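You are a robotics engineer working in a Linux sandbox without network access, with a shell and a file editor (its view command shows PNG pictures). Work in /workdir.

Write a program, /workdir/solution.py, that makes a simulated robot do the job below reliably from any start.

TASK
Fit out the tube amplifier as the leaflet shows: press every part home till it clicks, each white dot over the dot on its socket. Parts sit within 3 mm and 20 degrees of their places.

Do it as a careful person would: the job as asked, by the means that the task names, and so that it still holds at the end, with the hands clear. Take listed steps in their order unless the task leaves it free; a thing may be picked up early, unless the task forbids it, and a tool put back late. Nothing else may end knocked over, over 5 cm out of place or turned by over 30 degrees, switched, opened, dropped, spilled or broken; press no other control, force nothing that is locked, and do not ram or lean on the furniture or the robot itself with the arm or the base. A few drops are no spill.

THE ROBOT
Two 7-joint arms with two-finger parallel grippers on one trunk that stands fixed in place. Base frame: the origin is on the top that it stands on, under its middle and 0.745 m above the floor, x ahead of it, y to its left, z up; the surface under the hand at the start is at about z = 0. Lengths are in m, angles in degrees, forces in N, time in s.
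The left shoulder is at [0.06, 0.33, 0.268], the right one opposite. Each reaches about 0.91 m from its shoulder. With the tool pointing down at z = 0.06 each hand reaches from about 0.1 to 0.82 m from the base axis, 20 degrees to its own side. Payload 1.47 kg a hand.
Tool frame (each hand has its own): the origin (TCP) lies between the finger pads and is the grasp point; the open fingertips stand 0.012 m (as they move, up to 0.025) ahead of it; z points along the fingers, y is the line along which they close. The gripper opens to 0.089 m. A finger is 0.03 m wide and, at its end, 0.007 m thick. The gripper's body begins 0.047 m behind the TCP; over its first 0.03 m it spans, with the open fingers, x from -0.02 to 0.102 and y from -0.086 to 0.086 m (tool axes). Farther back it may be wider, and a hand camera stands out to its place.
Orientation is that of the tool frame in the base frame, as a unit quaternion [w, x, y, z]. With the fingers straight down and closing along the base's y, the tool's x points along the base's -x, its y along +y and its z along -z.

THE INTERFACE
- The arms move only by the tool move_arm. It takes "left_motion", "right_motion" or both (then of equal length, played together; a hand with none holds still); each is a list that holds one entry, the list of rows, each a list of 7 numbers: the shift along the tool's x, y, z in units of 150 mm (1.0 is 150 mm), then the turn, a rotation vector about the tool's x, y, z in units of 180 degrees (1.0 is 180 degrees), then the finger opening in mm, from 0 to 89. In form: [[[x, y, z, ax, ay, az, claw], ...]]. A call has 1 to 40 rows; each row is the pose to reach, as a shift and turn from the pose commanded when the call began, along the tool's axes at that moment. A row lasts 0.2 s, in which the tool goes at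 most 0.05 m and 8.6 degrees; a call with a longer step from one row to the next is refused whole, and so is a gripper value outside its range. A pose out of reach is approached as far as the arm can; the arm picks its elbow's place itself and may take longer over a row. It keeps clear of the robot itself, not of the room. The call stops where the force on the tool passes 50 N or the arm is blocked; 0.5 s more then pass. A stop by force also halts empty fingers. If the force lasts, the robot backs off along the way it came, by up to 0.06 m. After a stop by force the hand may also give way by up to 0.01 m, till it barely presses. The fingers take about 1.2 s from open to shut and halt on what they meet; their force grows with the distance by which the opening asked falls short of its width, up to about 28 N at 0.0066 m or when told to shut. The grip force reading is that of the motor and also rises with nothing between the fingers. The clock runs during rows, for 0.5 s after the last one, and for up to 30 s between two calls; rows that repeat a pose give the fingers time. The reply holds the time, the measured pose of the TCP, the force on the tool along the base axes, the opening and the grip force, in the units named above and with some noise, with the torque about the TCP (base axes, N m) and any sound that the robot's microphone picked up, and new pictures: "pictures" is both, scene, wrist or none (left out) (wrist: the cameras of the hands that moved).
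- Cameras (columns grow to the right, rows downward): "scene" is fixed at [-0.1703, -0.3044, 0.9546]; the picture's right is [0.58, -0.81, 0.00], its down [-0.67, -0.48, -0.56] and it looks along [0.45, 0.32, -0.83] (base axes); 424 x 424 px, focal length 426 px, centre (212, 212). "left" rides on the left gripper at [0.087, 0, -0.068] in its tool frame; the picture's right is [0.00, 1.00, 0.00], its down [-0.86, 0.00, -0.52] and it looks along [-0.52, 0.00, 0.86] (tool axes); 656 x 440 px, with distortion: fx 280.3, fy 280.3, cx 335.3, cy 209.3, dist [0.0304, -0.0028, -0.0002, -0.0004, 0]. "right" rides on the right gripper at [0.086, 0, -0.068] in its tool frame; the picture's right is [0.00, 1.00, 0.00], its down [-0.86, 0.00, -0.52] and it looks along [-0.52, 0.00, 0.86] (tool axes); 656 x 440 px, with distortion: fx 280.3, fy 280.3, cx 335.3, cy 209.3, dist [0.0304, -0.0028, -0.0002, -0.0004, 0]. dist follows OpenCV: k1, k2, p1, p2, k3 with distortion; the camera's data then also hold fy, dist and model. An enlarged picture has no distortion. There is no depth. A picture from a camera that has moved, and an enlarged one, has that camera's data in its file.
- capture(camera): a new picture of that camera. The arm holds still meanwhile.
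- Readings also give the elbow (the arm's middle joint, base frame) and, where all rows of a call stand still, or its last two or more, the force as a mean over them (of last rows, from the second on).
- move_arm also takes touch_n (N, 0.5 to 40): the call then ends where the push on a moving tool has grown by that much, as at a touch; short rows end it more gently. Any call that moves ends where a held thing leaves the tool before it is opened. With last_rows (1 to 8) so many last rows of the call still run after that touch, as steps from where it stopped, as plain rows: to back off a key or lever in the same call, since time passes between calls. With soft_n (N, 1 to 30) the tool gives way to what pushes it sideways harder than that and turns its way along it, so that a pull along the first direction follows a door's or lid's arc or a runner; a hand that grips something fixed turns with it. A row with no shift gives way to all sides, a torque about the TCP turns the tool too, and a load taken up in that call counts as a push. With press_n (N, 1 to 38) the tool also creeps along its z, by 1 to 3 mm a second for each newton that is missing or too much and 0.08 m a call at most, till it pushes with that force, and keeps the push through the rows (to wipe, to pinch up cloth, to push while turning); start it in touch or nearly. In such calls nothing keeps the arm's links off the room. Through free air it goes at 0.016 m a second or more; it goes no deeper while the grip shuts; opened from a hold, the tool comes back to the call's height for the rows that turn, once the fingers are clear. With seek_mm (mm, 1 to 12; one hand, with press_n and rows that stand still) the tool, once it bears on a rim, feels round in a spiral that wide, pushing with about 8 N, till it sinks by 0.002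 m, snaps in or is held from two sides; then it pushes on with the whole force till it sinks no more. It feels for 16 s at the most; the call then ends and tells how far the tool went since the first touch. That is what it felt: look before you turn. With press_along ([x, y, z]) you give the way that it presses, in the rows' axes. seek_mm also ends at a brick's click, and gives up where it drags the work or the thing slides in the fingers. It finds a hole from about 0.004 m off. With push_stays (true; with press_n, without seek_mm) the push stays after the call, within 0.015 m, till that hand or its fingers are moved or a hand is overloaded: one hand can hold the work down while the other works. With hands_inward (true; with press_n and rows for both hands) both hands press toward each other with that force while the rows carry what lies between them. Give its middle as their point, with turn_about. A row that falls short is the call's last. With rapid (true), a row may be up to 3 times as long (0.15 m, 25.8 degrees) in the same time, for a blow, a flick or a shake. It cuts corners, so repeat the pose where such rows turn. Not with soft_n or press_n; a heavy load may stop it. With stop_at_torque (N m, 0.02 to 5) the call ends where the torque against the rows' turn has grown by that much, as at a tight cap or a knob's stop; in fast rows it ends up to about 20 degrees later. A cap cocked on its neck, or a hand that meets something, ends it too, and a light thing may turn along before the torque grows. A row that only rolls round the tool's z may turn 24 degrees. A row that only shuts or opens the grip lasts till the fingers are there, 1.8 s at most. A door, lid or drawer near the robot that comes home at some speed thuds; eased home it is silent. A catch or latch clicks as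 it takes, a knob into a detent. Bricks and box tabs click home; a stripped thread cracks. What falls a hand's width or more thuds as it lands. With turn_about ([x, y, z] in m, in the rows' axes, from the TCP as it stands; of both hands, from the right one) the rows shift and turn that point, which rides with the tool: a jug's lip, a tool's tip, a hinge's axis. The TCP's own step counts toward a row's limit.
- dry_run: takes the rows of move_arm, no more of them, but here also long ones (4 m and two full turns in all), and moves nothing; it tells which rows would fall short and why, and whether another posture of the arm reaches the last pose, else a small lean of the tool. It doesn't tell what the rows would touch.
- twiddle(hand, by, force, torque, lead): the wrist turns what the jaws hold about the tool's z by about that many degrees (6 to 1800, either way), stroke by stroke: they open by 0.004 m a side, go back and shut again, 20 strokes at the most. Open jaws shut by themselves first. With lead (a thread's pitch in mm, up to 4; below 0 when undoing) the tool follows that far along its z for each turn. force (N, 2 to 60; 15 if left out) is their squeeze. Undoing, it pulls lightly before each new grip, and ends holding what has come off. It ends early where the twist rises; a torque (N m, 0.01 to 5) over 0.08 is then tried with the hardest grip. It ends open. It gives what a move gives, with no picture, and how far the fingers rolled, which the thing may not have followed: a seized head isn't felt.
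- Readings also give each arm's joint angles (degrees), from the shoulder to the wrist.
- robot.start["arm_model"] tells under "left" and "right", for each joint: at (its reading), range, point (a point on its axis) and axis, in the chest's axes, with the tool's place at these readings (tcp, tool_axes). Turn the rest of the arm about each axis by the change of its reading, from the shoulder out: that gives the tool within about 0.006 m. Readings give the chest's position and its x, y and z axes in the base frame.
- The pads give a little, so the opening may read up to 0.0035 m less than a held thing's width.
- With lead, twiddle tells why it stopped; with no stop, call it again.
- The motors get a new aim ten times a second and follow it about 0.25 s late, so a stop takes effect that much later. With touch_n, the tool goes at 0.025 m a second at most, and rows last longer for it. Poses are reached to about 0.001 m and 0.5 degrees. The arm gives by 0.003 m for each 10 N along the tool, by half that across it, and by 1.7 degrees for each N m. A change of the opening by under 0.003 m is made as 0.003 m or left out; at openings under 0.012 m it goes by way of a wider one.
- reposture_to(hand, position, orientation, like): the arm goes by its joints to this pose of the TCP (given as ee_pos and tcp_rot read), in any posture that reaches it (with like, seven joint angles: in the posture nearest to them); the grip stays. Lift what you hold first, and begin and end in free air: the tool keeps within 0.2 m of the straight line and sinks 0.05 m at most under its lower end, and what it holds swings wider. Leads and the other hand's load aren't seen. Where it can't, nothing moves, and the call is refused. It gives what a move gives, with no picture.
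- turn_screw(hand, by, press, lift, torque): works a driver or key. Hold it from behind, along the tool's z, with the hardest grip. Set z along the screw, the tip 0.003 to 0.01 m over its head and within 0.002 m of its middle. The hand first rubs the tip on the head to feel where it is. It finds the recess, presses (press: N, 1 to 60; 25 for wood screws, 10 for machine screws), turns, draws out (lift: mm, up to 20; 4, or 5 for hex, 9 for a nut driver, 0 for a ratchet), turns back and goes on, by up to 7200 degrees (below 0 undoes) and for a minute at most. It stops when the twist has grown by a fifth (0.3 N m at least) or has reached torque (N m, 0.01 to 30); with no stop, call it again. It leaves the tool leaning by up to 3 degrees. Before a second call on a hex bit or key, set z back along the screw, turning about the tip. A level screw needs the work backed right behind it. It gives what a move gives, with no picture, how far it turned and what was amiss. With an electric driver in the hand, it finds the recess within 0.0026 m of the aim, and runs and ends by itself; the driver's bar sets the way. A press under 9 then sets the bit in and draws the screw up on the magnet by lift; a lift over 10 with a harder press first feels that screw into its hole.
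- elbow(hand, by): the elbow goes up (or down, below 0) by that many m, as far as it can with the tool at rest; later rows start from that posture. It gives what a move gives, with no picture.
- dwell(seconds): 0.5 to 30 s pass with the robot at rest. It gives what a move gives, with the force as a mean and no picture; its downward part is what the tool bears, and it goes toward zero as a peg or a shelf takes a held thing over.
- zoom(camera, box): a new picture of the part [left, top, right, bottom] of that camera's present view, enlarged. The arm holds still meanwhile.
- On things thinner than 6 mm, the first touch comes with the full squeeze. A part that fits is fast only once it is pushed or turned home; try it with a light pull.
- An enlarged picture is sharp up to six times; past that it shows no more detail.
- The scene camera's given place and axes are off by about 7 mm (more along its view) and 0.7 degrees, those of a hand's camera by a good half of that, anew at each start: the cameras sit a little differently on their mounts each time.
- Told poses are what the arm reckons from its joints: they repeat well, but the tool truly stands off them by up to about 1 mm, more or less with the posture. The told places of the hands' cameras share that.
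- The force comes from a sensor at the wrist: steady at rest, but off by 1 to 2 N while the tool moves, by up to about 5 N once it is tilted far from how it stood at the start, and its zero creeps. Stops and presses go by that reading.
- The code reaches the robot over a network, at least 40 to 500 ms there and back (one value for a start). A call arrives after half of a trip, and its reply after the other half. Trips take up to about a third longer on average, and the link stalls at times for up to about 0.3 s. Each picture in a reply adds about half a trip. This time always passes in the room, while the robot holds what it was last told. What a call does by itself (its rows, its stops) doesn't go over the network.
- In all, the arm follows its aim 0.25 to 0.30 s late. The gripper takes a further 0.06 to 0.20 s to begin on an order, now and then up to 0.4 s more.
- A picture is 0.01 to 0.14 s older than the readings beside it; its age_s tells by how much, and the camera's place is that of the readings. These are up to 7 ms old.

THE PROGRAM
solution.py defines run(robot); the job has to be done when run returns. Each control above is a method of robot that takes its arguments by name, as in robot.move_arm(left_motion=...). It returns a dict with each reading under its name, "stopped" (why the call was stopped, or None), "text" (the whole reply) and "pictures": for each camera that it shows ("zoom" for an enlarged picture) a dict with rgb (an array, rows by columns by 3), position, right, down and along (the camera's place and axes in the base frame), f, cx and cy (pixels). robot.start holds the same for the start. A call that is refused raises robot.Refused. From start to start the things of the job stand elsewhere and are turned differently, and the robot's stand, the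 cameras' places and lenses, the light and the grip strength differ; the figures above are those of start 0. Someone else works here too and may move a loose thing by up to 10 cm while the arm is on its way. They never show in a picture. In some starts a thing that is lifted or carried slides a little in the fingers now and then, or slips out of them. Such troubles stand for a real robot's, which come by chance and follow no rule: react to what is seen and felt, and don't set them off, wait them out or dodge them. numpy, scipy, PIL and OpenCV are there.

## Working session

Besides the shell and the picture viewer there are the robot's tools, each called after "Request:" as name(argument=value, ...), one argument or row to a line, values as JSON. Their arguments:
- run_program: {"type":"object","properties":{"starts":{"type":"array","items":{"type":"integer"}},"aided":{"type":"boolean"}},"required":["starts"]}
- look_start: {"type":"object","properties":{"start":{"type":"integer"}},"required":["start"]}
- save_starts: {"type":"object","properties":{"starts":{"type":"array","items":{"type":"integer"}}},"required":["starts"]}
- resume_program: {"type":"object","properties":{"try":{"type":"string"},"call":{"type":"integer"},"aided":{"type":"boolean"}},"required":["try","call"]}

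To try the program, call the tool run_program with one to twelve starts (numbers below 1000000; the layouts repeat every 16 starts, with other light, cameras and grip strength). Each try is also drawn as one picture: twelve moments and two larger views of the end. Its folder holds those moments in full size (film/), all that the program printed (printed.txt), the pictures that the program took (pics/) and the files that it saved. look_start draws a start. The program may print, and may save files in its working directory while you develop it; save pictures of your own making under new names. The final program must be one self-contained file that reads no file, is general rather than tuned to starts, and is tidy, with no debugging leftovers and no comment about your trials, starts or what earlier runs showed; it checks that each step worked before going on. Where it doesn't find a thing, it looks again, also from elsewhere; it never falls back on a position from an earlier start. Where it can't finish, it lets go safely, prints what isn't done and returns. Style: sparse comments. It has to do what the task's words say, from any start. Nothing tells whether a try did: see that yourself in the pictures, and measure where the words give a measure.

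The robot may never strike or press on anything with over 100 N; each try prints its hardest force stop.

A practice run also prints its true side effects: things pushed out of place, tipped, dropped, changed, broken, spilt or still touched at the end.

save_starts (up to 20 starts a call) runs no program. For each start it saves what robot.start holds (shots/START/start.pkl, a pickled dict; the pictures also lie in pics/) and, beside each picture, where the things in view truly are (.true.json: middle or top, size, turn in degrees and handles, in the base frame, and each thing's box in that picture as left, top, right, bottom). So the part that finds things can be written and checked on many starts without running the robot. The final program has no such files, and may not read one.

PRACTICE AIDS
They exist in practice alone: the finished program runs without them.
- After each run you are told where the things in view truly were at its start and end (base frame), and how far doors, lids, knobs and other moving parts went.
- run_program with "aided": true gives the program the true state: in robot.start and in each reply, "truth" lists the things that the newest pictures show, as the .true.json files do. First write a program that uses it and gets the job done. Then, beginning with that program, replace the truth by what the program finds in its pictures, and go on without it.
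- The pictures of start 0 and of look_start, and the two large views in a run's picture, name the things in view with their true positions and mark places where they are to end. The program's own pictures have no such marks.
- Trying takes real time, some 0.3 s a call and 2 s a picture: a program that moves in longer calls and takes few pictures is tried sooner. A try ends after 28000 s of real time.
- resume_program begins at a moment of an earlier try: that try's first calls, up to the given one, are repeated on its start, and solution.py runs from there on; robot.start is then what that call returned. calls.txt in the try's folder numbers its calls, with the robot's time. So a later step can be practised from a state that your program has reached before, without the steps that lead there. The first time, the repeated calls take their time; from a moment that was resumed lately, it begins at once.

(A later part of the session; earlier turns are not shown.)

```bash
cd /workdir; cat src/c_shapes.py src/d_sight.py
```

```text
# ---------------------------------------------------------------- shapes

ROOM, BOARD, RACK, DECK, COIL, SHEET, SOCKET, FINGER = range(8)


def lathe(profile, sides=32):
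    around = np.linspace(0, 2 * np.pi, sides, endpoint=False)
    return np.array([[r * np.cos(a), r * np.sin(a), s] for s, r in profile for a in around])


class Turned:
    """A round body made of convex pieces, each a list of (height over the foot, radius) in mm."""

    def __init__(self, label, *pieces, at=(0, 0)):
        self.label, self.at = label, np.array([*at, 0.0])
        pieces = [np.array(piece, float) / 1000 for piece in pieces]
        self.meshes = [lathe(piece) + self.at for piece in pieces]
        self.profile = np.vstack(pieces)
        self.length, self.radius = self.profile.max(0)
        self.corners = self.at + list(itertools.product(*[(-self.radius, self.radius)] * 2, self.profile[[0, -1], 0]))

    def radius_at(self, s):
        return np.interp(s, *self.profile.T)

    def distance(self, points):
        s, r = points[..., 2], np.hypot(points[..., 0] - self.at[0], points[..., 1] - self.at[1])
        radial, axial = r - self.radius_at(s), np.maximum(self.profile[0, 0] - s, s - self.length)
        return np.hypot(np.maximum(radial, 0), np.maximum(axial, 0)) + np.minimum(np.maximum(radial, axial), 0)


class Box:
    def __init__(self, label, middle, half, R=np.eye(3)):
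        self.label, self.pose, self.half = label, Pose(np.array(middle, float), R), np.array(half, float)
        self.corners = self.pose.apply(np.array(list(itertools.product((-1, 1), repeat=3))) * self.half)
        self.meshes = [self.corners]

    def distance(self, points):
        d = np.abs(self.pose.local(points)) - self.half
        return np.linalg.norm(np.maximum(d, 0), axis=-1) + np.minimum(d.max(-1), 0)


class Hull:
    def __init__(self, corners):
        self.label, self.corners = ROOM, np.array(corners, float)
        self.planes = np.unique(ConvexHull(self.corners).equations.round(6), axis=0)

    def distance(self, points):
        return (points @ self.planes[:, :3].T + self.planes[:, 3]).max(-1)


class Kind(Turned):
    """A sort of part. Gripped from above, the fingertips come down to `reach`; from the side, to one of `waists`.
    Its foot starts down from the height `hover`, reaches its socket at `rim` and ends at `home`.
    It finds the mouth from `play` away, and slips in under a push of less than `probe`."""

    def __init__(self, label, name, *pieces, reach, hover=0.08, rim=0.054, home=0.046, play=0.0016, probe=4.5,
                 waists=(), dot=None):
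        super().__init__(label, *pieces)
        self.name, self.reach, self.waists, self.dot = name, reach, waists, dot
        self.hover, self.rim, self.home, self.play, self.probe = hover, rim, home, play, probe
        self.pins = self.meshes[0][:, 2].max() if len(pieces) > 1 else 0.0
        heights = np.linspace(0, self.length, 20)
        self.surface = lathe(zip(heights, self.radius_at(heights)), 16)


RECTIFIER = Kind(8, "rectifier tube", [(0, 9.3), (10, 9.3)], [(10, 15.5), (28, 15.5)],
                 [(28, 14), (60, 19), (65, 19.4), (70, 19), (89, 12.3)], [(89, 12.3), (100, 10.5), (106, 3.5)],
                 reach=0.057, waists=(0.024, 0.016, 0.034), dot=0.020)
POWER = Kind(9, "power tube", [(0, 9.3), (10, 9.3)], [(10, 15.5), (30, 15.5)],
             [(30, 14.2), (83, 14.2), (89, 11.7), (93, 7.2), (95, 2)],
             reach=0.060, waists=(0.024, 0.016, 0.032, 0.048), dot=0.020)
CAPACITOR = Kind(10, "capacitor", [(0, 9.3), (10, 9.3)], [(10, 15.5), (22, 16), (69.5, 16), (71, 14.5)],
                 reach=0.050, probe=10, waists=(0.028, 0.020, 0.012, 0.036), dot=0.016)
SMALL = Kind(11, "small tube", [(0, 6.7), (8.5, 6.7)], [(8.5, 9.3), (10, 10.4), (45.5, 10.4), (53, 5.5), (57, 1)],
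             reach=0.031, home=0.0485, play=0.00095, waists=(0.012, 0.007, 0.017))
SHIELD = Kind(12, "shield", [(0, 14), (62, 14), (64, 12)], reach=0.040, hover=0.125, rim=0.056, home=0.0455,
              play=0.00095, waists=(0.020, 0.012, 0.004, 0.028))
KNOB = Kind(13, "knob", [(0, 12.3), (14, 12.3), (17, 10.5)], reach=0.003, rim=0.0585, home=0.0485, play=0.0007)
JEWEL = Kind(14, "pilot jewel", [(0, 9.5), (10, 9.5), (15, 7.3), (18, 4)], reach=0.003, rim=0.057, home=0.0485,
             play=0.00095)
KINDS = [RECTIFIER, POWER, CAPACITOR, SMALL, SHIELD, KNOB, JEWEL]

OCTAL = [(x, 0.008) for x in (0, 0.056, -0.056, 0.108, -0.108)] + [(0.110, -0.044), (-0.110, -0.044)]
NOVAL = [(x, -0.040) for x in (0, 0.055, -0.055)]
SHAFTS = [(x, -0.082) for x in (0, 0.055, -0.055)]
LAMP = [(0.110, -0.085)]

CHASSIS = ([Box(DECK, [0, 0, 0.021], [0.135, 0.105, 0.021])]
           + [Turned(SOCKET, [(42, 17), (54, 17)], at=at) for at in OCTAL]
           + [Turned(SOCKET, [(42, 11.3), (54, 11.3)], at=at) for at in NOVAL]
           + [Turned(SOCKET, [(42, 6.4), (45, 6.4)], [(45, 3), (58, 3)], at=at) for at in SHAFTS]
           + [Turned(SOCKET, [(42, 9), (45, 9)], [(45, 5), (54, 5)], at=at) for at in LAMP]
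           + [Box(COIL, [x, 0.072, 0.042 + high - 0.004 * bell], [wide - 0.007 * bell, 0.017 + 0.01 * bell, high - 0.004 * bell])
              for x, wide, high in ((-0.091, 0.031, 0.029), (0, 0.038, 0.038), (0.091, 0.031, 0.029)) for bell in (0, 1)])
PLANK = Box(BOARD, [0, 0, 0.005], [0.135, 0.14, 0.005])
TUBE_BOARD = [PLANK, Box(RACK, [0, 0.085, 0.016], [0.124, 0.023, 0.006]), Box(RACK, [0, 0, 0.016], [0.11, 0.023, 0.006])]
SMALL_BOARD = [PLANK, Box(RACK, [0, 0.085, 0.016], [0.105, 0.018, 0.006])]
PEDESTAL = [Turned(ROOM, [(0, 63), (600, 63)])]
MAST = [Turned(ROOM, [(0, 45), (30, 45)]), Box(ROOM, [-0.054, 0, 0.08], [0.066, 0.03, 0.08]),
        Box(ROOM, [-0.058, 0, 0.35], [0.033, 0.025, 0.35])]
LEAN = turn(X, -28)
LEAFLET = [Box(SHEET, np.array([0, -0.0965, 0]) + LEAN @ [0, 0.001, 0.15], [0.21, 0.001, 0.15], LEAN)]
LEAFLET.append(Hull([*LEAFLET[0].corners, [-0.21, 0.0965, 0], [0.21, 0.0965, 0]]))
LEAFLET_FOOT = [Box(SHEET, [0, -0.0765, 0], [0.215, 0.02, 0.002])]


def fingertip(opening):
    """How far the fingertips stand ahead of the TCP; they swing on links."""
    return np.sqrt(0.055 ** 2 - (opening / 2 - 0.009) ** 2) - 0.030


def gripper(opening):
    """Eight-cornered pieces in the tool frame: three for each finger, then body, wrist, plug and camera."""
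    def link(half, *corners):
        return np.array([[x, y, z] for x in (-half, half) for y, z in corners])

    def block(*faces):
        return np.array([[x, y, z] for z, back, front, half in faces for x in (back, front) for y in (-half, half)])

    h, t = opening / 2, fingertip(opening)
    finger = [link(0.015, (h, t), (h + 0.007, t), (h, t - 0.036), (h + 0.011, t - 0.036)),
              link(0.014, (h + 0.001, t - 0.036), (h + 0.012, t - 0.036), (h + 0.004, t - 0.052), (h + 0.034, t - 0.056)),
              link(0.012, (h + 0.004, t - 0.052), (h + 0.038, t - 0.056), (0.014, -0.076), (h / 2 + 0.046, -0.098))]
    return finger + [piece * [1, -1, 1] for piece in finger] + [
        block((-0.047, -0.022, 0.022, 0.036), (-0.1, -0.037, 0.037, 0.052)),
        block((-0.1, -0.037, 0.037, 0.052), (-0.27, -0.048, 0.048, 0.048)),
        block((-0.08, -0.056, -0.03, 0.014), (-0.12, -0.056, -0.03, 0.014)),
        block((-0.056, 0.06, 0.102, 0.023), (-0.105, 0.06, 0.102, 0.023))]


def along(foot, axis):
    axis = unit(axis)
    return Pose(np.asarray(foot, float), frame(axis, X if abs(axis[0]) < 0.8 else Y))


def outline(meshes, pose, view, spacing=3.0):
    """Points on the silhouette of a union of convex meshes, in its own frame, with outward picture normals."""
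    hulls = []
    for mesh in meshes:
        pixels = view.project(pose.apply(mesh))
        order = cv2.convexHull(pixels.astype(np.float32), clockwise=False, returnPoints=False).ravel()
        hulls.append((mesh[order], pixels[order]))
    points, normals = [], []
    for i, (corners, pixels) in enumerate(hulls):
        edges = np.roll(pixels, -1, 0) - pixels
        lengths = np.linalg.norm(edges, axis=1) + 1e-9
        ends = np.cumsum(lengths)
        marks = np.arange(spacing / 2, ends[-1], max(spacing, ends[-1] / 150))
        k = np.searchsorted(ends, marks)
        t = 1 - (ends[k] - marks) / lengths[k]
        at = pixels[k] + t[:, None] * edges[k]
        free = view.inside(at, 2)
        for j, (_, other) in enumerate(hulls):
            if j != i:
                side = np.roll(other, -1, 0) - other
                side = side / (np.linalg.norm(side, axis=1, keepdims=True) + 1e-9)
                d = at[:, None] - other
                free &= (d[..., 0] * side[:, 1] - d[..., 1] * side[:, 0]).max(1) > 1.0
        points.append((corners[k] + t[:, None] * (np.roll(corners, -1, 0) - corners)[k])[free])
        normals.append((edges[k, ::-1] * [1, -1] / lengths[k, None])[free])
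    return np.vstack(points), np.vstack(normals)


def sample(image, pixels):
    flat = pixels.reshape(-1, 2).astype(np.float32)
    pad = -len(flat) % 256
    grid = np.vstack([flat, np.zeros((pad + 256, 2), np.float32)]).reshape(-1, 256, 2)
    values = cv2.remap(image, grid, None, cv2.INTER_LINEAR, borderMode=cv2.BORDER_REPLICATE)
    return values.reshape((-1,) + image.shape[2:])[:len(flat)].reshape(pixels.shape[:-1] + image.shape[2:])


# ---------------------------------------------------------------- sight

class Net:
    """A small U-Net. For every second pixel it gives the odds of each label, the way to the middle of the part
    that shows there, and how far up that part it is (-1 at the foot, 1 at the top)."""

    def __init__(self):
        data, self.layers = lzma.decompress(base64.b85decode("".join(WEIGHTS.split()))), []
        while data:
            taps, fed, made = data[:3]
            numbers = np.frombuffer(data, np.float32, 1 + made, 3)
            weights = np.frombuffer(data, np.int8, taps * fed * made, 3 + numbers.nbytes)
            self.layers.append((weights.reshape(taps, fed, made).astype(np.float32) * numbers[0], numbers[1:]))
            data = data[3 + numbers.nbytes + weights.nbytes:]

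    @staticmethod
    def convolve(x, layer):
        (weights, bias), (high, wide, deep) = layer, x.shape
        if len(weights) == 1:
            return (x.reshape(-1, deep) @ weights[0] + bias).reshape(high, wide, -1)
        flat = np.pad(x, ((1, 2), (1, 1), (0, 0))).reshape(-1, deep)
        y = np.tile(bias, (high * (wide + 2), 1))
        for first in range(0, len(y), 512):
            block = y[first:first + 512]
            for tap, w in enumerate(weights):
                at = first + tap // 3 * (wide + 2) + tap % 3
                block += flat[at:at + len(block)] @ w
        return y.reshape(high, wide + 2, -1)[:, :wide]

    def __call__(self, rgb):
        high, wide = rgb.shape[:2]
        x = np.pad(np.sqrt(rgb.astype(np.float32)) / 4 - np.float32(2.6),
                   ((0, -high % 32), (0, -wide % 32), (0, 0)), "reflect")
        layers, skips = iter(self.layers), []
        for depth in (1, 1, 2, 1, 1):
            h, w = x.shape[0] // 2, x.shape[1] // 2
            x = x.reshape(h, 2, w, 2, -1).transpose(0, 2, 1, 3, 4).reshape(h, w, -1)
            x = np.maximum(self.convolve(x, next(layers)), 0)
            for _ in range(depth):
                x = np.maximum(x + self.convolve(x, next(layers)), 0)
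            skips.append(x)
        for skip in skips[-2::-1]:
            x = np.maximum(skip + self.convolve(x, next(layers)).repeat(2, 0).repeat(2, 1), 0)
            x = np.maximum(x + self.convolve(x, next(layers)), 0)
        out = self.convolve(x, next(layers))[:high // 2, :wide // 2]
        odds = np.exp(np.maximum(out[..., :-3] - out[..., :-3].max(-1, keepdims=True), -30))
        return odds / odds.sum(-1, keepdims=True), 16 * out[..., -3:-1], np.clip(out[..., -1], -1, 1)


@dataclass(eq=False)
class Spot:
    """A part as it shows in one picture."""
    view: View
    odds: np.ndarray
    middle: np.ndarray
    worth: float


@functools.lru_cache(None)
def network():
    return Net()


def study(view):
    """Label the picture and gather the pixels that point to the same middle into spots."""
    odds, ways, heights = network()(view.rgb)
    view.odds, view.spots = np.round(255 * np.dstack([odds, heights / 2 + 0.5])).astype(np.uint8), []
    rows, columns = np.nonzero(odds[..., FINGER + 1:].sum(-1) > 0.6)
    pixels = 2 * np.c_[columns, rows] + 0.5
    middles = np.clip(pixels + ways[rows, columns], 0, view.size - 1)
    cells, votes = tuple((middles[:, ::-1] // 2).astype(int).T), np.zeros(odds.shape[:2], np.float32)
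    np.add.at(votes, cells, 1)
    groups = cv2.connectedComponents(np.uint8(cv2.GaussianBlur(votes, (0, 0), 1.5) > 0.9))[1][cells]
    for group in np.unique(groups[groups > 0]):
        mine = groups == group
        worth = min(1.0, mine.sum() / 50) * (1 if view.inside(pixels[mine], 3).all() else 0.4)
        view.spots.append(Spot(view, odds[rows[mine], columns[mine], FINGER + 1:].mean(0), middles[mine].mean(0), worth))
    return view


def odds_at(view, pixels):
    return sample(view.odds, (pixels - 0.5) / 2) / np.float32(255)


@dataclass(eq=False)
class Thing:
    """Shapes at a pose. Fixtures only slide and turn on the table; a part may lie any way."""
    shapes: list
    pose: Pose
    keyed: bool = False  # its x is known to point at its dot
    pinched: bool = False  # it sits between the pads, about as the pose in the tool frame says
    matched: int = 0
    seen: int = 0

    @property
    def kind(self):
        return self.shapes[0] if isinstance(self.shapes[0], Kind) else None

    @property
    def middle(self):
        return self.pose.apply(Z * self.kind.length / 2) if self.kind else self.pose.p

    @property
    def ends(self):
        return self.pose.apply([[0, 0, 0], [0, 0, self.kind.length]])

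    @property
    def support(self):
        return self.matched / (self.seen + 1)

    @property
    def merit(self):
        return self.matched * self.support ** 2

    @property
    def tilt(self):
        return angle(self.pose.axis, Z)

    def distance(self, points):
        return np.min([shape.distance(self.pose.local(points)) for shape in self.shapes], 0)

    def freedom(self):
        """The shifts and turns about its middle that a fit may make, each scaled by how far it may be off."""
        if not self.kind:
            return np.eye(6)[:, [0, 1, 5]] * [0.005, 0.005, 0.03]
        if not self.pinched:
            return block_diag(0.005 * np.eye(3), 0.25 * self.pose.R[:, :2])
        turns = np.array([unit(cross(self.pose.axis, Y)) * 0.012, Y * 0.018])
        shifts = [self.pose.axis * 0.003, Y * 0.0002, turns[0] * 0.035]
        return np.block([[np.array(shifts), np.zeros((3, 3))], [np.cross(turns, self.middle - Z * 0.012), turns]]).T

    def nudge(self, twist):
        R, middle = rodrigues(twist[3:]), self.middle
        self.pose = Pose(middle + twist[:3] + R @ (self.pose.p - middle), R @ self.pose.R)


def meeting(origins, directions):
    """The point nearest to all the given rays."""
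    across = np.array([np.eye(3) - np.outer(unit(d), unit(d)) for d in directions])
    return np.linalg.solve(across.sum(0) + 1e-9 * np.eye(3), np.einsum("nij,nj->i", across, origins))


def find_parts(views):
    """Parts that show in at least two of the pictures."""
    spots = [spot for view in views for spot in view.spots]
    if not spots:
        return []
    eyes = np.array([spot.view.pose.p for spot in spots])
    rays = np.array([unit(spot.view.rays(spot.middle)) for spot in spots])
    odds = np.array([spot.odds for spot in spots])
    owner = np.array([views.index(spot.view) for spot in spots])
    worth = np.array([spot.worth for spot in spots])
    alike, guesses = odds @ odds.T > 0.15, []
    for i, j in zip(*np.nonzero(np.triu(alike) & (owner[:, None] != owner) & (rays @ rays.T < 0.99))):
        point = meeting(eyes[[i, j]], rays[[i, j]])
        miss = np.linalg.norm(np.cross(point - eyes, rays), axis=1)
        if max(miss[i], miss[j]) < 0.01 and -0.005 < point[2] < 0.125:
            guesses.append(worth * (alike[i] & alike[j]) * np.clip(1 - (miss / 0.016) ** 2, 0, None))
    parts, guesses = [], np.array(guesses).reshape(-1, len(spots))
    while len(guesses) and guesses.sum(1).max() > 0.8:
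        votes = guesses[guesses.sum(1).argmax()].copy()
        guesses[:, votes > 0] = 0
        group = [max(np.nonzero(owner == k)[0], key=votes.__getitem__) for k in set(owner[votes > 0])]
        if len(group) > 1:
            parts.append(part_from([spots[i] for i in group], votes[group]))
    return parts


def likeness(kind, middles, axes, views):
    """How well a part at each of these places would explain the pictures; 1 for a perfect side view."""
    heights = np.linspace(0.05, 0.95, 10) * kind.length
    radii, total = kind.radius_at(heights), 0.0
    for view in views:
        toward = view.pose.p - middles
        facing = np.sum(toward * axes, 1, keepdims=True) / np.linalg.norm(toward, axis=-1, keepdims=True)
        aside = np.cross(axes, toward + 1e-6)
        aside /= np.linalg.norm(aside, axis=1, keepdims=True)
        front = np.cross(aside, axes)
        flank = [(s, r * (np.sqrt(1 - k * k) * front + k * aside)) for s, r in zip(heights, radii) for k in (-0.7, 0, 0.7)]
        end = np.where(facing > 0, kind.length, 0), np.where(facing > 0, radii[-1], radii[0])
        face = [(end[0], 0.6 * end[1] * way) for way in (front, -front, aside, -aside)]
        up = np.array([s / kind.length + 0 * facing for s, _ in flank + face])
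        pixels = view.project(middles + (up - 0.5) * kind.length * axes + np.array([out for _, out in flank + face]))
        area = np.array([np.sqrt(np.abs(1 - facing[:, 0] ** 2)) / 30] * 30
                        + [np.abs(facing[:, 0]) * kind.radius * 0.4 / kind.length] * 4)
        odds = odds_at(view, pixels)
        match = odds[..., FINGER + 1:-1].sum(-1) * 0.3 + odds[..., kind.label] * 0.7
        score = match * (1 - np.abs(odds[..., -1] - up[..., 0])) - odds[..., :DECK].sum(-1)
        total = total + np.sum(score * area * view.inside(pixels), 0)
    return total / len(views)


def part_from(spots, weights):
    """The kind and lie of part that best explains the spots."""
    views = [spots[i].view for i in np.argsort(-weights)[:5]]
    middle = meeting([spot.view.pose.p for spot in spots], [spot.view.rays(spot.middle) for spot in spots])
    kind = KINDS[int(np.argmax(weights @ [spot.odds for spot in spots]))]
    rise = np.linspace(-1, 1, 500)
    axes = np.array([np.sqrt(1 - z * z) * level(137.508 * i) + z * Z for i, z in enumerate(rise)])
    axis = axes[likeness(kind, middle + 0 * axes, axes, views).argmax()]
    middles = middle + np.outer(np.linspace(-0.3, 0.3, 13) * kind.length, axis)
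    middle = middles[likeness(kind, middles, axis + 0 * middles, views).argmax()]
    return Thing([kind], along(middle - axis * kind.length / 2, axis))


def sense(part, views):
    """How much better the part explains the pictures than it would the other way round."""
    this, other = likeness(part.kind, np.array([part.middle] * 2), np.outer([1, -1], part.pose.axis), views)
    return (this - other) * len(views)


def edges(thing, view, reach):
    """Outline points, their picture normals, how far off the labels change there, and how many points find no edge."""
    found, missed = [], 0
    steps = np.arange(-reach, reach + 0.5)
    for shape in thing.shapes:
        corners = view.pose.local(thing.pose.apply(shape.corners))
        if shape.label in (ROOM, COIL) or corners[:, 2].min() < 0.02:
            continue
        pixels = view.centre + view.f * corners[:, :2] / corners[:, 2:]
        if np.any(pixels.max(0) < 0) or np.any(pixels.min(0) > view.size):
            continue
        points, normals = outline(shape.meshes, thing.pose, view)
        points = thing.pose.apply(points)
        odds = odds_at(view, view.project(points)[:, None] + steps[:, None] * normals[:, None])
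        own, ground = odds[..., shape.label], odds[..., :FINGER if thing.kind else min(shape.label, COIL)].sum(-1)
        lead, plain = own - ground, own + ground > 0.6
        crossing = (lead[:, :-1] > 0) & (lead[:, 1:] <= 0) & plain[:, :-1] & plain[:, 1:]
        offs = np.where(crossing, steps[:-1] + lead[:, :-1] / np.maximum(-np.diff(lead), 1e-6), np.inf)
        off = offs[np.arange(len(offs)), np.abs(offs).argmin(1)]
        missed += np.sum(plain.all(1) & (np.abs(off) > 2.5))
        found.append(np.c_[points, normals, off][np.isfinite(off)])
    found = np.vstack(found + [np.zeros((0, 6))])
    return found[:, :3], found[:, 3:5], found[:, 5], missed


def fit(things, views, reaches=(8, 5, 3, 3), slack=None):
    """Move the things till their outlines lie on the labels' edges.

    With slack (shift, turn) each hand's camera may also move on its mount; those moves are returned."""
    hands = sorted({view.hand for view in views}) if slack else []
    trims, loose = {hand: Pose() for hand in hands}, np.repeat(slack or (0, 0), 3)
    starts = np.cumsum([0] + [thing.freedom().shape[1] for thing in things] + [6] * len(hands))
    moved = np.zeros(starts[-1])
    for reach in reaches:
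        H, g = np.eye(len(moved)), -moved
        for k, thing in enumerate(things):
            thing.matched = thing.seen = 0
            for view in views:
                points, normals, off, missed = edges(thing, view, reach)
                thing.matched += np.sum(np.abs(off) <= 2.5)
                thing.seen += np.sum(np.abs(off) <= 2.5) + missed
                c = view.pose.local(points)
                slope = view.f / c[:, 2:] * np.c_[normals, -np.sum(normals * c[:, :2], 1) / c[:, 2]]
                pull = slope @ view.pose.R.T
                J = np.c_[pull, np.cross(points - thing.middle, pull)] @ thing.freedom()
                at = np.arange(starts[k], starts[k + 1])
                if slack:
                    J = np.c_[J, -np.c_[slope, np.cross(c, slope)] * loose]
                    at = np.r_[at, starts[len(things) + hands.index(view.hand)] + np.arange(6)]
                weight = (0.5 if thing.kind else 0.2) / (1 + (off / (0.4 * reach)) ** 2)
                H[np.ix_(at, at)] += J.T @ (weight[:, None] * J)
                g[at] += J.T @ (weight * off)
        step = np.linalg.solve(H, g)
        moved += step
        steps = np.split(step, starts[1:-1])
        for thing, mine in zip(things, steps):
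            thing.nudge(thing.freedom() @ mine)
        for hand, mine in zip(hands, steps[len(things):]):
            change = Pose(mine[:3] * loose[:3], rodrigues(mine[3:] * loose[3:]))
            trims[hand] = trims[hand] @ change
            for view in views:
                view.pose = view.pose @ change if view.hand == hand else view.pose
    return trims


def locate(shapes, views, yaws, taken=()):
    """The pose at which a plan of the shapes best matches the labels, laid out on the table."""
    cell = 0.005
    grid = np.stack(np.meshgrid(np.arange(0, 0.8, cell), np.arange(-0.75, 0.85, cell), [0.0]), -1)[:, :, 0]
    free = np.ones(grid.shape[:2], bool)
    for thing in taken:
        free &= thing.shapes[0].distance(thing.pose.local(grid + Z * 0.005)) > 0
    labels = sorted({shape.label for shape in shapes} - {ROOM})
    maps = []
    for label in labels:
        height = np.median([shape.corners[:, 2].max() for shape in shapes if shape.label == label])
        total, count = np.zeros((2,) + grid.shape[:2], np.float32)
        for view in views:
            pixels = view.project(grid + Z * height)
            seen = view.inside(pixels) & free
            odds = odds_at(view, pixels[seen])
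            total[seen] += odds[:, label]
            count[seen] += odds[:, :FINGER].sum(1)
        maps.append(total / (count + 0.3))
    best = -np.inf, None
    for yaw in yaws:
        R, plan = turn(Z, yaw), np.zeros((97, 97), np.uint8)
        for shape in shapes:
            hull = cv2.convexHull((((np.vstack(shape.meshes) @ R.T)[:, :2] / cell + 48) * 16).astype(np.int32))
            cv2.fillConvexPoly(plan, hull, shape.label, shift=4)
        around = cv2.dilate(plan, np.ones((9, 9), np.uint8)) > 0
        score = sum(cv2.filter2D(odds, -1, np.float32((plan == label) - 0.5 * (around & (plan != label))),
                                 borderType=cv2.BORDER_CONSTANT) for label, odds in zip(labels, maps))
        _, most, _, (column, row) = cv2.minMaxLoc(score)
        if most > best[0]:
            best = most, Pose(grid[row, column], R)
    return best[1]


def best_of(things, views):
    fit(things, views, (14, 8, 5))
    return max(things, key=lambda thing: thing.merit)


def refind(held, views):
    """The part as it now sits in the fingers: much as it was taken, unless it has plainly swung or slid."""
    slides = [np.array([x, 0, z]) for x, z in itertools.product(np.arange(-0.024, 0.025, 0.004), repeat=2)]
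    swung = [Pose(R=turn(Y, degrees)) @ held.pose for degrees in range(-60, 61, 6)]
    poses = [pose.shifted(slide) for pose in swung for slide in slides]
    feet, axes = np.array([(pose.p, pose.axis) for pose in poses]).swapaxes(0, 1)
    best = likeness(held.kind, feet + axes * held.kind.length / 2, axes, views).argmax()
    stayed, slid = replace(held, pinched=True), replace(held, pose=poses[best], pinched=False)
    fit([slid], views, (10, 8))
    slid.pinched = True
    for guess in stayed, slid:
        fit([guess], [copy.copy(view) for view in views], (8, 5, 3, 3), slack=(0.0006, 0.0015))
    return slid if slid.merit > 1.4 * stayed.merit + 10 else stayed


def find_fixtures(views):
    """The chassis, the two boards and the leaflet."""
    found = [Thing(CHASSIS, locate(CHASSIS, views, range(0, 360, 5)))]
    for _ in range(2):
        plank = locate([PLANK], views, range(0, 90, 5), found)
        found.append(best_of([Thing(board, plank.rolled(90 * quarter))
                              for board in (TUBE_BOARD, SMALL_BOARD) for quarter in range(4)], views))
    foot = locate(LEAFLET_FOOT, views, range(-130, -49, 4))
    found.append(best_of([Thing(LEAFLET, foot @ Pose(X * shift)) for shift in np.arange(-0.2, 0.21, 0.025)], views))
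    return found


def find_dot(part, views):
    """The turn about the part's axis at which its white dot lies, and how clearly it shows.

    Glare keeps its place in the picture while the part rolls, so the dot has to show in every picture that faces it."""
    kind, bearings = part.kind, np.arange(0, 360, 3)
    outward = np.array([level(bearing) for bearing in bearings])
    heights = kind.dot + np.arange(-0.008, 0.0081, 0.001)
    surface = part.pose.apply(np.array([kind.radius_at(kind.dot) * outward + Z * s for s in heights]))
    marks = []
    for view in views:
        toward = view.pose.p - surface[8]
        facing = np.sum(outward @ part.pose.R.T * toward, 1) / np.linalg.norm(toward, axis=1)
        white = sample(view.rgb, view.project(surface)).min(-1).astype(np.float32)
        white = cv2.blur(np.hstack([white] * 3), (7, 3))[:, len(bearings):-len(bearings)]
        around = np.maximum(np.roll(white, 8, 1), np.roll(white, -8, 1))
        marks.append(np.where(facing > 0.35, (white - around)[5:12].max(0), np.nan))
    score = np.nan_to_num(np.fmin.reduce(marks))
    weights = np.clip(score - 0.5 * score.max(), 0, None) * (np.abs(wrap(bearings - bearings[score.argmax()])) < 20)
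    rival = score[np.abs(wrap(bearings - bearings[score.argmax()])) > 25].max()
    return heading(weights @ outward), score.max() - max(rival, 0)


def settle(part, views):
    """Turn the part end for end if that suits the pictures better, and fit it finely."""
    if sense(part, views) < 0:
        part.pose = along(part.ends[1], -part.pose.axis)
    fit([part], views, (5, 3, 3))
```

```bash
cd /workdir; cat src/e_grips.py src/f_bench.py
```

```text
# ---------------------------------------------------------------- grips

CROWN, WAIST, SHIFT = "crown", "waist", "shift"


@functools.lru_cache(None)
def skin(millimetres):
    """Points all over the gripper at that opening, closest on the fingertips."""
    points = []
    for piece in gripper(min(millimetres / 1000, OPEN)):
        corners, spacing = piece.reshape(2, 2, 2, 3), 0.005 if piece[:, 2].max() > 0 else 0.011
        counts = [2 + int(np.linalg.norm(np.diff(corners, axis=k), axis=-1).max() / spacing) for k in range(3)]
        grid = np.einsum("ia,jb,kc,abcd->ijkd", *[np.linspace([1, 0], [0, 1], n) for n in counts], corners)
        outer = np.ones(counts, bool)
        outer[1:-1, 1:-1, 1:-1] = False
        points.append(grid[outer])
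    return np.vstack(points)


def body(opening, held=None):
    """Points on the gripper and on what it holds, in the tool frame."""
    points = skin(round(1000 * opening))
    return points if held is None else np.vstack([points, held.pose.apply(held.kind.surface)])


def gripper_at(tool, opening):
    return Thing([Hull(piece) for piece in gripper(opening)], tool)


class Clutter:
    """Things to keep clear of, with the table under them."""

    def __init__(self, things, table=0.0):
        self.table = table
        self.shapes = [(thing.pose, shape) for thing in things for shape in thing.shapes]
        corners = [pose.apply(shape.corners) for pose, shape in self.shapes]
        self.low, self.high = (np.reshape([end(c, 0) for c in corners], (-1, 3)) for end in (np.min, np.max))

    def distances(self, points, enough):
        least = np.minimum(points[:, 2] - self.table, enough)
        low, high = self.low - enough, self.high + enough
        for i in np.nonzero(np.all((low < points.max(0)) & (high > points.min(0)), 1))[0]:
            near = np.nonzero(np.all((points > low[i]) & (points < high[i]), 1))[0]
            pose, shape = self.shapes[i]
            least[near] = np.minimum(least[near], shape.distance(pose.local(points[near])))
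        return least

    def clearance(self, points, poses, enough=0.01):
        least = enough
        for pose in poses:
            least = min(least, self.distances(pose.apply(points), enough).min())
            if least < 0:
                break
        return least


def tightness(clearance, wanted=0.004):
    return np.inf if clearance < 0.0008 else 4 * max(0.0, 1 - clearance / wanted) ** 2


def cheapest(options, surcharge, limit=np.inf):
    """Of (cost, option) pairs, the one that is cheapest with its surcharge, which is only reckoned where it matters."""
    best, choice = limit, None
    for rank, (cost, option) in enumerate(sorted(options, key=lambda pair: pair[0])):
        if cost >= best or (choice and rank > 1000):
            break
        total = cost + surcharge(option)
        if total < best:
            best, choice = total, option
    return best, choice


@dataclass
class Grip:
    """A tool pose in the part's frame. CROWN serves to press it home, WAIST to hand it over, SHIFT to lay it elsewhere."""
    cost: float
    use: str
    tool: Pose
    width: float
    opening: float

    def approach(self, part):
        tool = part @ self.tool
        return [tool.advanced(-back) for back in (0.003, 0.01, 0.02, 0.035, 0.06)]


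def with_openings(cost, use, tool, width):
    return [Grip(cost + extra, use, tool, width, width + play)
            for play, extra in ((0.016, 0), (0.01, 0.3), (0.006, 1.2)) if width + play <= OPEN]


def crown_grips(kind, yaws):
    for (short, cost), yaw in itertools.product(((0, 0), (0.003, 0.7)), yaws):
        tip = kind.reach + short
        width = 2 * kind.radius_at(np.linspace(tip, tip + 0.036, 19)).max()
        yield from with_openings(cost, CROWN, Pose(Z * (tip + fingertip(width)), pointing_down(yaw)), width)


def ranked(choices):
    return {choice: 0.2 * rank for rank, choice in enumerate(choices)}


def side_grips(kind, use, waists, pitches, rolls):
    """Grips across the part, from its +x side. Pitches lean the hand toward its top, rolls round it; all carry costs."""
    heights = np.arange(0.0005, kind.length, 0.001)
    radii = kind.radius_at(heights)
    bites = {0.009: 0, 0.006: 0.05, 0.004: 0.25, 0.0028: 0.7, 0.001: 0.9, -0.001: 1.1}
    for waist, pitch, bite in itertools.product(waists, pitches, bites):
        cos, sin = level(pitch)[:2]
        across, deep = cos * (heights - waist), bite + sin * (heights - waist)
        padded = (np.abs(across) < 0.015) & (deep > 0.002)
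        width = 2 * radii[padded].max(initial=0)
        hold = np.sum(np.minimum(deep / 0.005, 1)[padded & (radii > width / 2 - 0.0015)])
        if hold < 3:
            continue
        cost = waists[waist] + pitches[pitch] + bites[bite] + 6 / hold + 2 * (width < 1.5 * kind.radius)
        for roll, flip in itertools.product(rolls, (1, -1)):
            R = frame(-cos * level(roll) - sin * Z, flip * (sin * level(roll) - cos * Z))
            tool = Pose(Z * waist, R).advanced(bite - fingertip(width))
            yield from with_openings(cost + rolls[roll] + 0.6 * (use == WAIST and flip < 0), use, tool, width)


def end_grips(kind):
    """Grips from end to end, for a part with no room at its sides."""
    for roll, aside, bite, flip in itertools.product((0, 15, -15, 30, -30), (0, 0.005, -0.005, 0.009, -0.009),
                                                     (0.008, 0.005), (1, -1)):
        R = frame(-level(roll), flip * level(roll + 90))
        tool = Pose(Z * kind.length / 2 + aside * R[:, 0], R).advanced(bite - fingertip(kind.length))
        yield from with_openings(3 + 0.02 * abs(roll) + 60 * abs(aside) + 0.004 / bite, SHIFT, tool, kind.length)


@functools.lru_cache(None)
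def grips_for(kind):
    """All ways to take up a part whose +x side faces up, with the corners of the fingertips and each approach."""
    def leans(cost, *angles):
        return {sign * lean: cost * lean for lean in angles for sign in (1, -1)}

    grips = list(crown_grips(kind, range(0, 360, 15)))
    if not kind.waists:
        pitches = {pitch: 3 + np.clip(30 - pitch, 0, 30) / 10 for pitch in (-45, -25, 0, 12, 22, 30, 40, 60, 75, 90)}
        rolls = leans(0.001, 0, 12, 25, 45, 68, 90, 112, 135, 158, 180)
        grips += side_grips(kind, SHIFT, dict.fromkeys((0.004, 0.008, 0.012), 0), pitches, rolls)
    else:
        grips += side_grips(kind, WAIST, ranked(kind.waists), leans(0.015, 0, 12, 25), leans(0.02, 0, 7, 15, 25, 38))
        waists = {waist: 3 + 15 * abs(waist - kind.length / 2) for waist in np.linspace(-0.006, kind.length + 0.002, 8)}
        grips += side_grips(kind, SHIFT, waists, leans(0.015, 0, 20, 40), leans(0.02, 0, 10, 22))
        grips += end_grips(kind)
    corners = np.array(list(itertools.product(np.linspace(-0.015, 0.015, 4), (-0.007, -1e-6, 1e-6, 0.007))))
    tips = np.array([g.tool.apply(np.c_[corners + np.sign(corners) * [0, g.opening / 2], [fingertip(g.width)] * 16])
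                     for g in grips])
    return grips, tips, np.array([grip.tool.axis for grip in grips])


def grips_beside(kind, use, giver, width):
    """Grips that stay clear of the hand that holds the part; giver is that hand's pose in the part's frame."""
    other = Clutter([gripper_at(giver, width), gripper_at(giver, width + 0.016)], table=-1)
    for quarter in range(4):
        yaw = heading(giver.R[:, 1]) + 90 * quarter
        grips = crown_grips(kind, [yaw]) if use == CROWN else side_grips(kind, WAIST, ranked(kind.waists), {0: 0}, {yaw: 0})
        cost, grip = cheapest([(g.cost, g) for g in grips],
                              lambda g: tightness(other.clearance(body(g.opening), g.approach(Pose())), 0.007))
        if grip:
            yield cost + 0.5 * (quarter % 2), grip


def best_grip(part, others, reach, limit):
    """The grip with the best hold that has room, can be handed on and is in reach. Turns the part's x upward."""
    part.pose = part.pose.rolled(heading(part.pose.R[2]))
    grips, tips, ways = grips_for(part.kind)
    clutter, handovers = Clutter(others), {}
    ways = ways @ part.pose.R.T
    steep = np.nonzero(ways[:, 2] < -0.68)[0]
    tips, ways = part.pose.apply(tips[steep]), ways[steep]
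    under, beside = (clutter.distances((tips - back * ways[:, None]).reshape(-1, 3), 0.005).reshape(-1, 16).min(1)
                     for back in (0, 0.003))
    options = [(grips[i].cost + tightness(room) / 2 + 0.7 * (1 + way[2]) + 0.2 * (gap < 0.002), grips[i])
               for i, gap, room, way in zip(steep, under, beside, ways) if gap > 0.0002]

    def surcharge(grip):
        cost = reach(grip)
        if cost < np.inf:
            cost += tightness(clutter.clearance(body(grip.opening), grip.approach(part.pose), 0.005)) / 2
        if cost < np.inf and grip.use == WAIST:
            key = tuple(np.round([grip.tool.p[2], *grip.tool.R[2]], 3))
            if key not in handovers:
                handovers[key] = min([c for c, _ in grips_beside(part.kind, CROWN, grip.tool, grip.width)] + [np.inf])
            cost += handovers[key]
        return cost

    return cheapest(options, surcharge, limit)


# ---------------------------------------------------------------- the bench

@dataclass(eq=False)
class Seat:
    kind: Kind
    at: tuple
    filled: bool = False
    clicked: bool = False
    tries: int = 0


class Bench:
    """What is known of the table and the things on it."""

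    def __init__(self, hands):
        self.stand = [Thing(PEDESTAL, Pose(hand.base)) for hand in hands] + [Thing(MAST, Pose())]
        self.fixtures, self.loose = [], []
        order = ((RECTIFIER, OCTAL[:1]), (POWER, OCTAL[1:5]), (CAPACITOR, OCTAL[5:]), (SMALL, NOVAL), (SHIELD, NOVAL),
                 (KNOB, SHAFTS), (JEWEL, LAMP))
        self.seats = [Seat(kind, at) for kind, places in order for at in places]

    @property
    def chassis(self):
        return self.fixtures[0]

    def home(self, seat):
        """The pose of a part that is pressed home; its x, the side of the dot, faces the front."""
        return self.chassis.pose @ Pose(np.array([*seat.at, seat.kind.home]), frame(Z, -Y))

    def fitted(self):
        return [Thing([seat.kind], self.home(seat)) for seat in self.seats if seat.filled]

    def things(self):
        return self.stand + self.fixtures + self.fitted() + self.loose

    def vacant(self, kind):
        """The empty seats for that kind; a shield's only once its tube is in."""
        waiting = [seat.at for seat in self.seats if kind is SHIELD and seat.kind is SMALL and not seat.filled]
        return [seat for seat in self.seats if seat.kind is kind and not seat.filled and seat.at not in waiting]

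    def parts_in(self, views):
        """The loose parts that the pictures bear out."""
        fitted, parts = self.fitted(), []
        found = [part for part in find_parts(views)
                 if not any(other.distance(part.middle) < 0.004 for other in fitted)]
        fit(found, views, (10, 8, 5))
        for part in found:
            settle(part, views)
            self.rest(part)
        for part in sorted(found, key=lambda part: -part.matched * part.support):
            if (part.support > 0.5 and part.matched > 25 and -0.006 < self.gap_under(part) < 0.015
                    and all(other.distance(part.middle) > 0.003 for other in parts + fitted)):
                parts.append(part)
        return parts

    def gap_under(self, part):
        """How far the part seems to be above what could bear it. The pins of a standing tube go into a rack."""
        points = part.pose.apply(part.kind.surface)
        ground = np.zeros(len(points))
        for thing in self.fixtures[:3] + self.fitted():
            for shape in thing.shapes:
                heights = thing.pose.apply(shape.corners)[:, 2]
                over = shape.distance(thing.pose.local(points * [1, 1, 0] + Z * heights.mean())) < -0.0025
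                ground[over] = np.maximum(ground[over], heights.max() - part.kind.pins * (shape.label == RACK and part.tilt < 1))
        return (points[:, 2] - ground).min()

    def rest(self, part):
        """A part that seems about upright, or about to touch down, is so, for it could not rest otherwise."""
        if part.tilt < (10 if part.kind.waists else 20):
            part.nudge(np.r_[0, 0, 0, swing(part.pose.axis, Z)])
        gap = self.gap_under(part)
        if -0.009 < gap < 0.007:
            part.pose = part.pose.shifted(-Z * gap)

    def update(self, views, spot):
        """Take in close pictures of a spot: parts that came, went or moved."""
        fresh = self.parts_in(views)
        for old in list(self.loose):
            twin = next((part for part in fresh if old.distance(part.middle) < 0.003), None)
            near = np.linalg.norm((old.middle - spot)[:2])
            if twin and near > 0.15 and twin.kind is old.kind:
                fresh.remove(twin)
            elif twin or near < 0.01 or likeness(old.kind, old.middle[None], old.pose.axis[None], views)[0] < -0.3:
                self.loose.remove(old)
        self.loose += fresh

    def floors(self):
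        """A test for footprints: the height of the table or board under one that is level and bare, else None."""
        clutter = Clutter(self.things(), table=-1)
        corners = np.vstack([thing.pose.apply(thing.shapes[0].corners) for thing in self.fixtures])
        surely_table = ConvexHull(corners[corners[:, 2] < 0.02, :2]).equations

        def floor(points):
            for height in (2 * PLANK.half[2], 0.0):
                above, below = (clutter.distances(points * [1, 1, 0] + Z * (height + d), 0.01) for d in (0.009, -0.002))
                borne = below.max() < 0 if height else np.max(points[:, :2] @ surely_table[:, :2].T + surely_table[:, 2]) < 0
                if borne and above.min() > 0.008:
                    return height
            return None

        return floor
```

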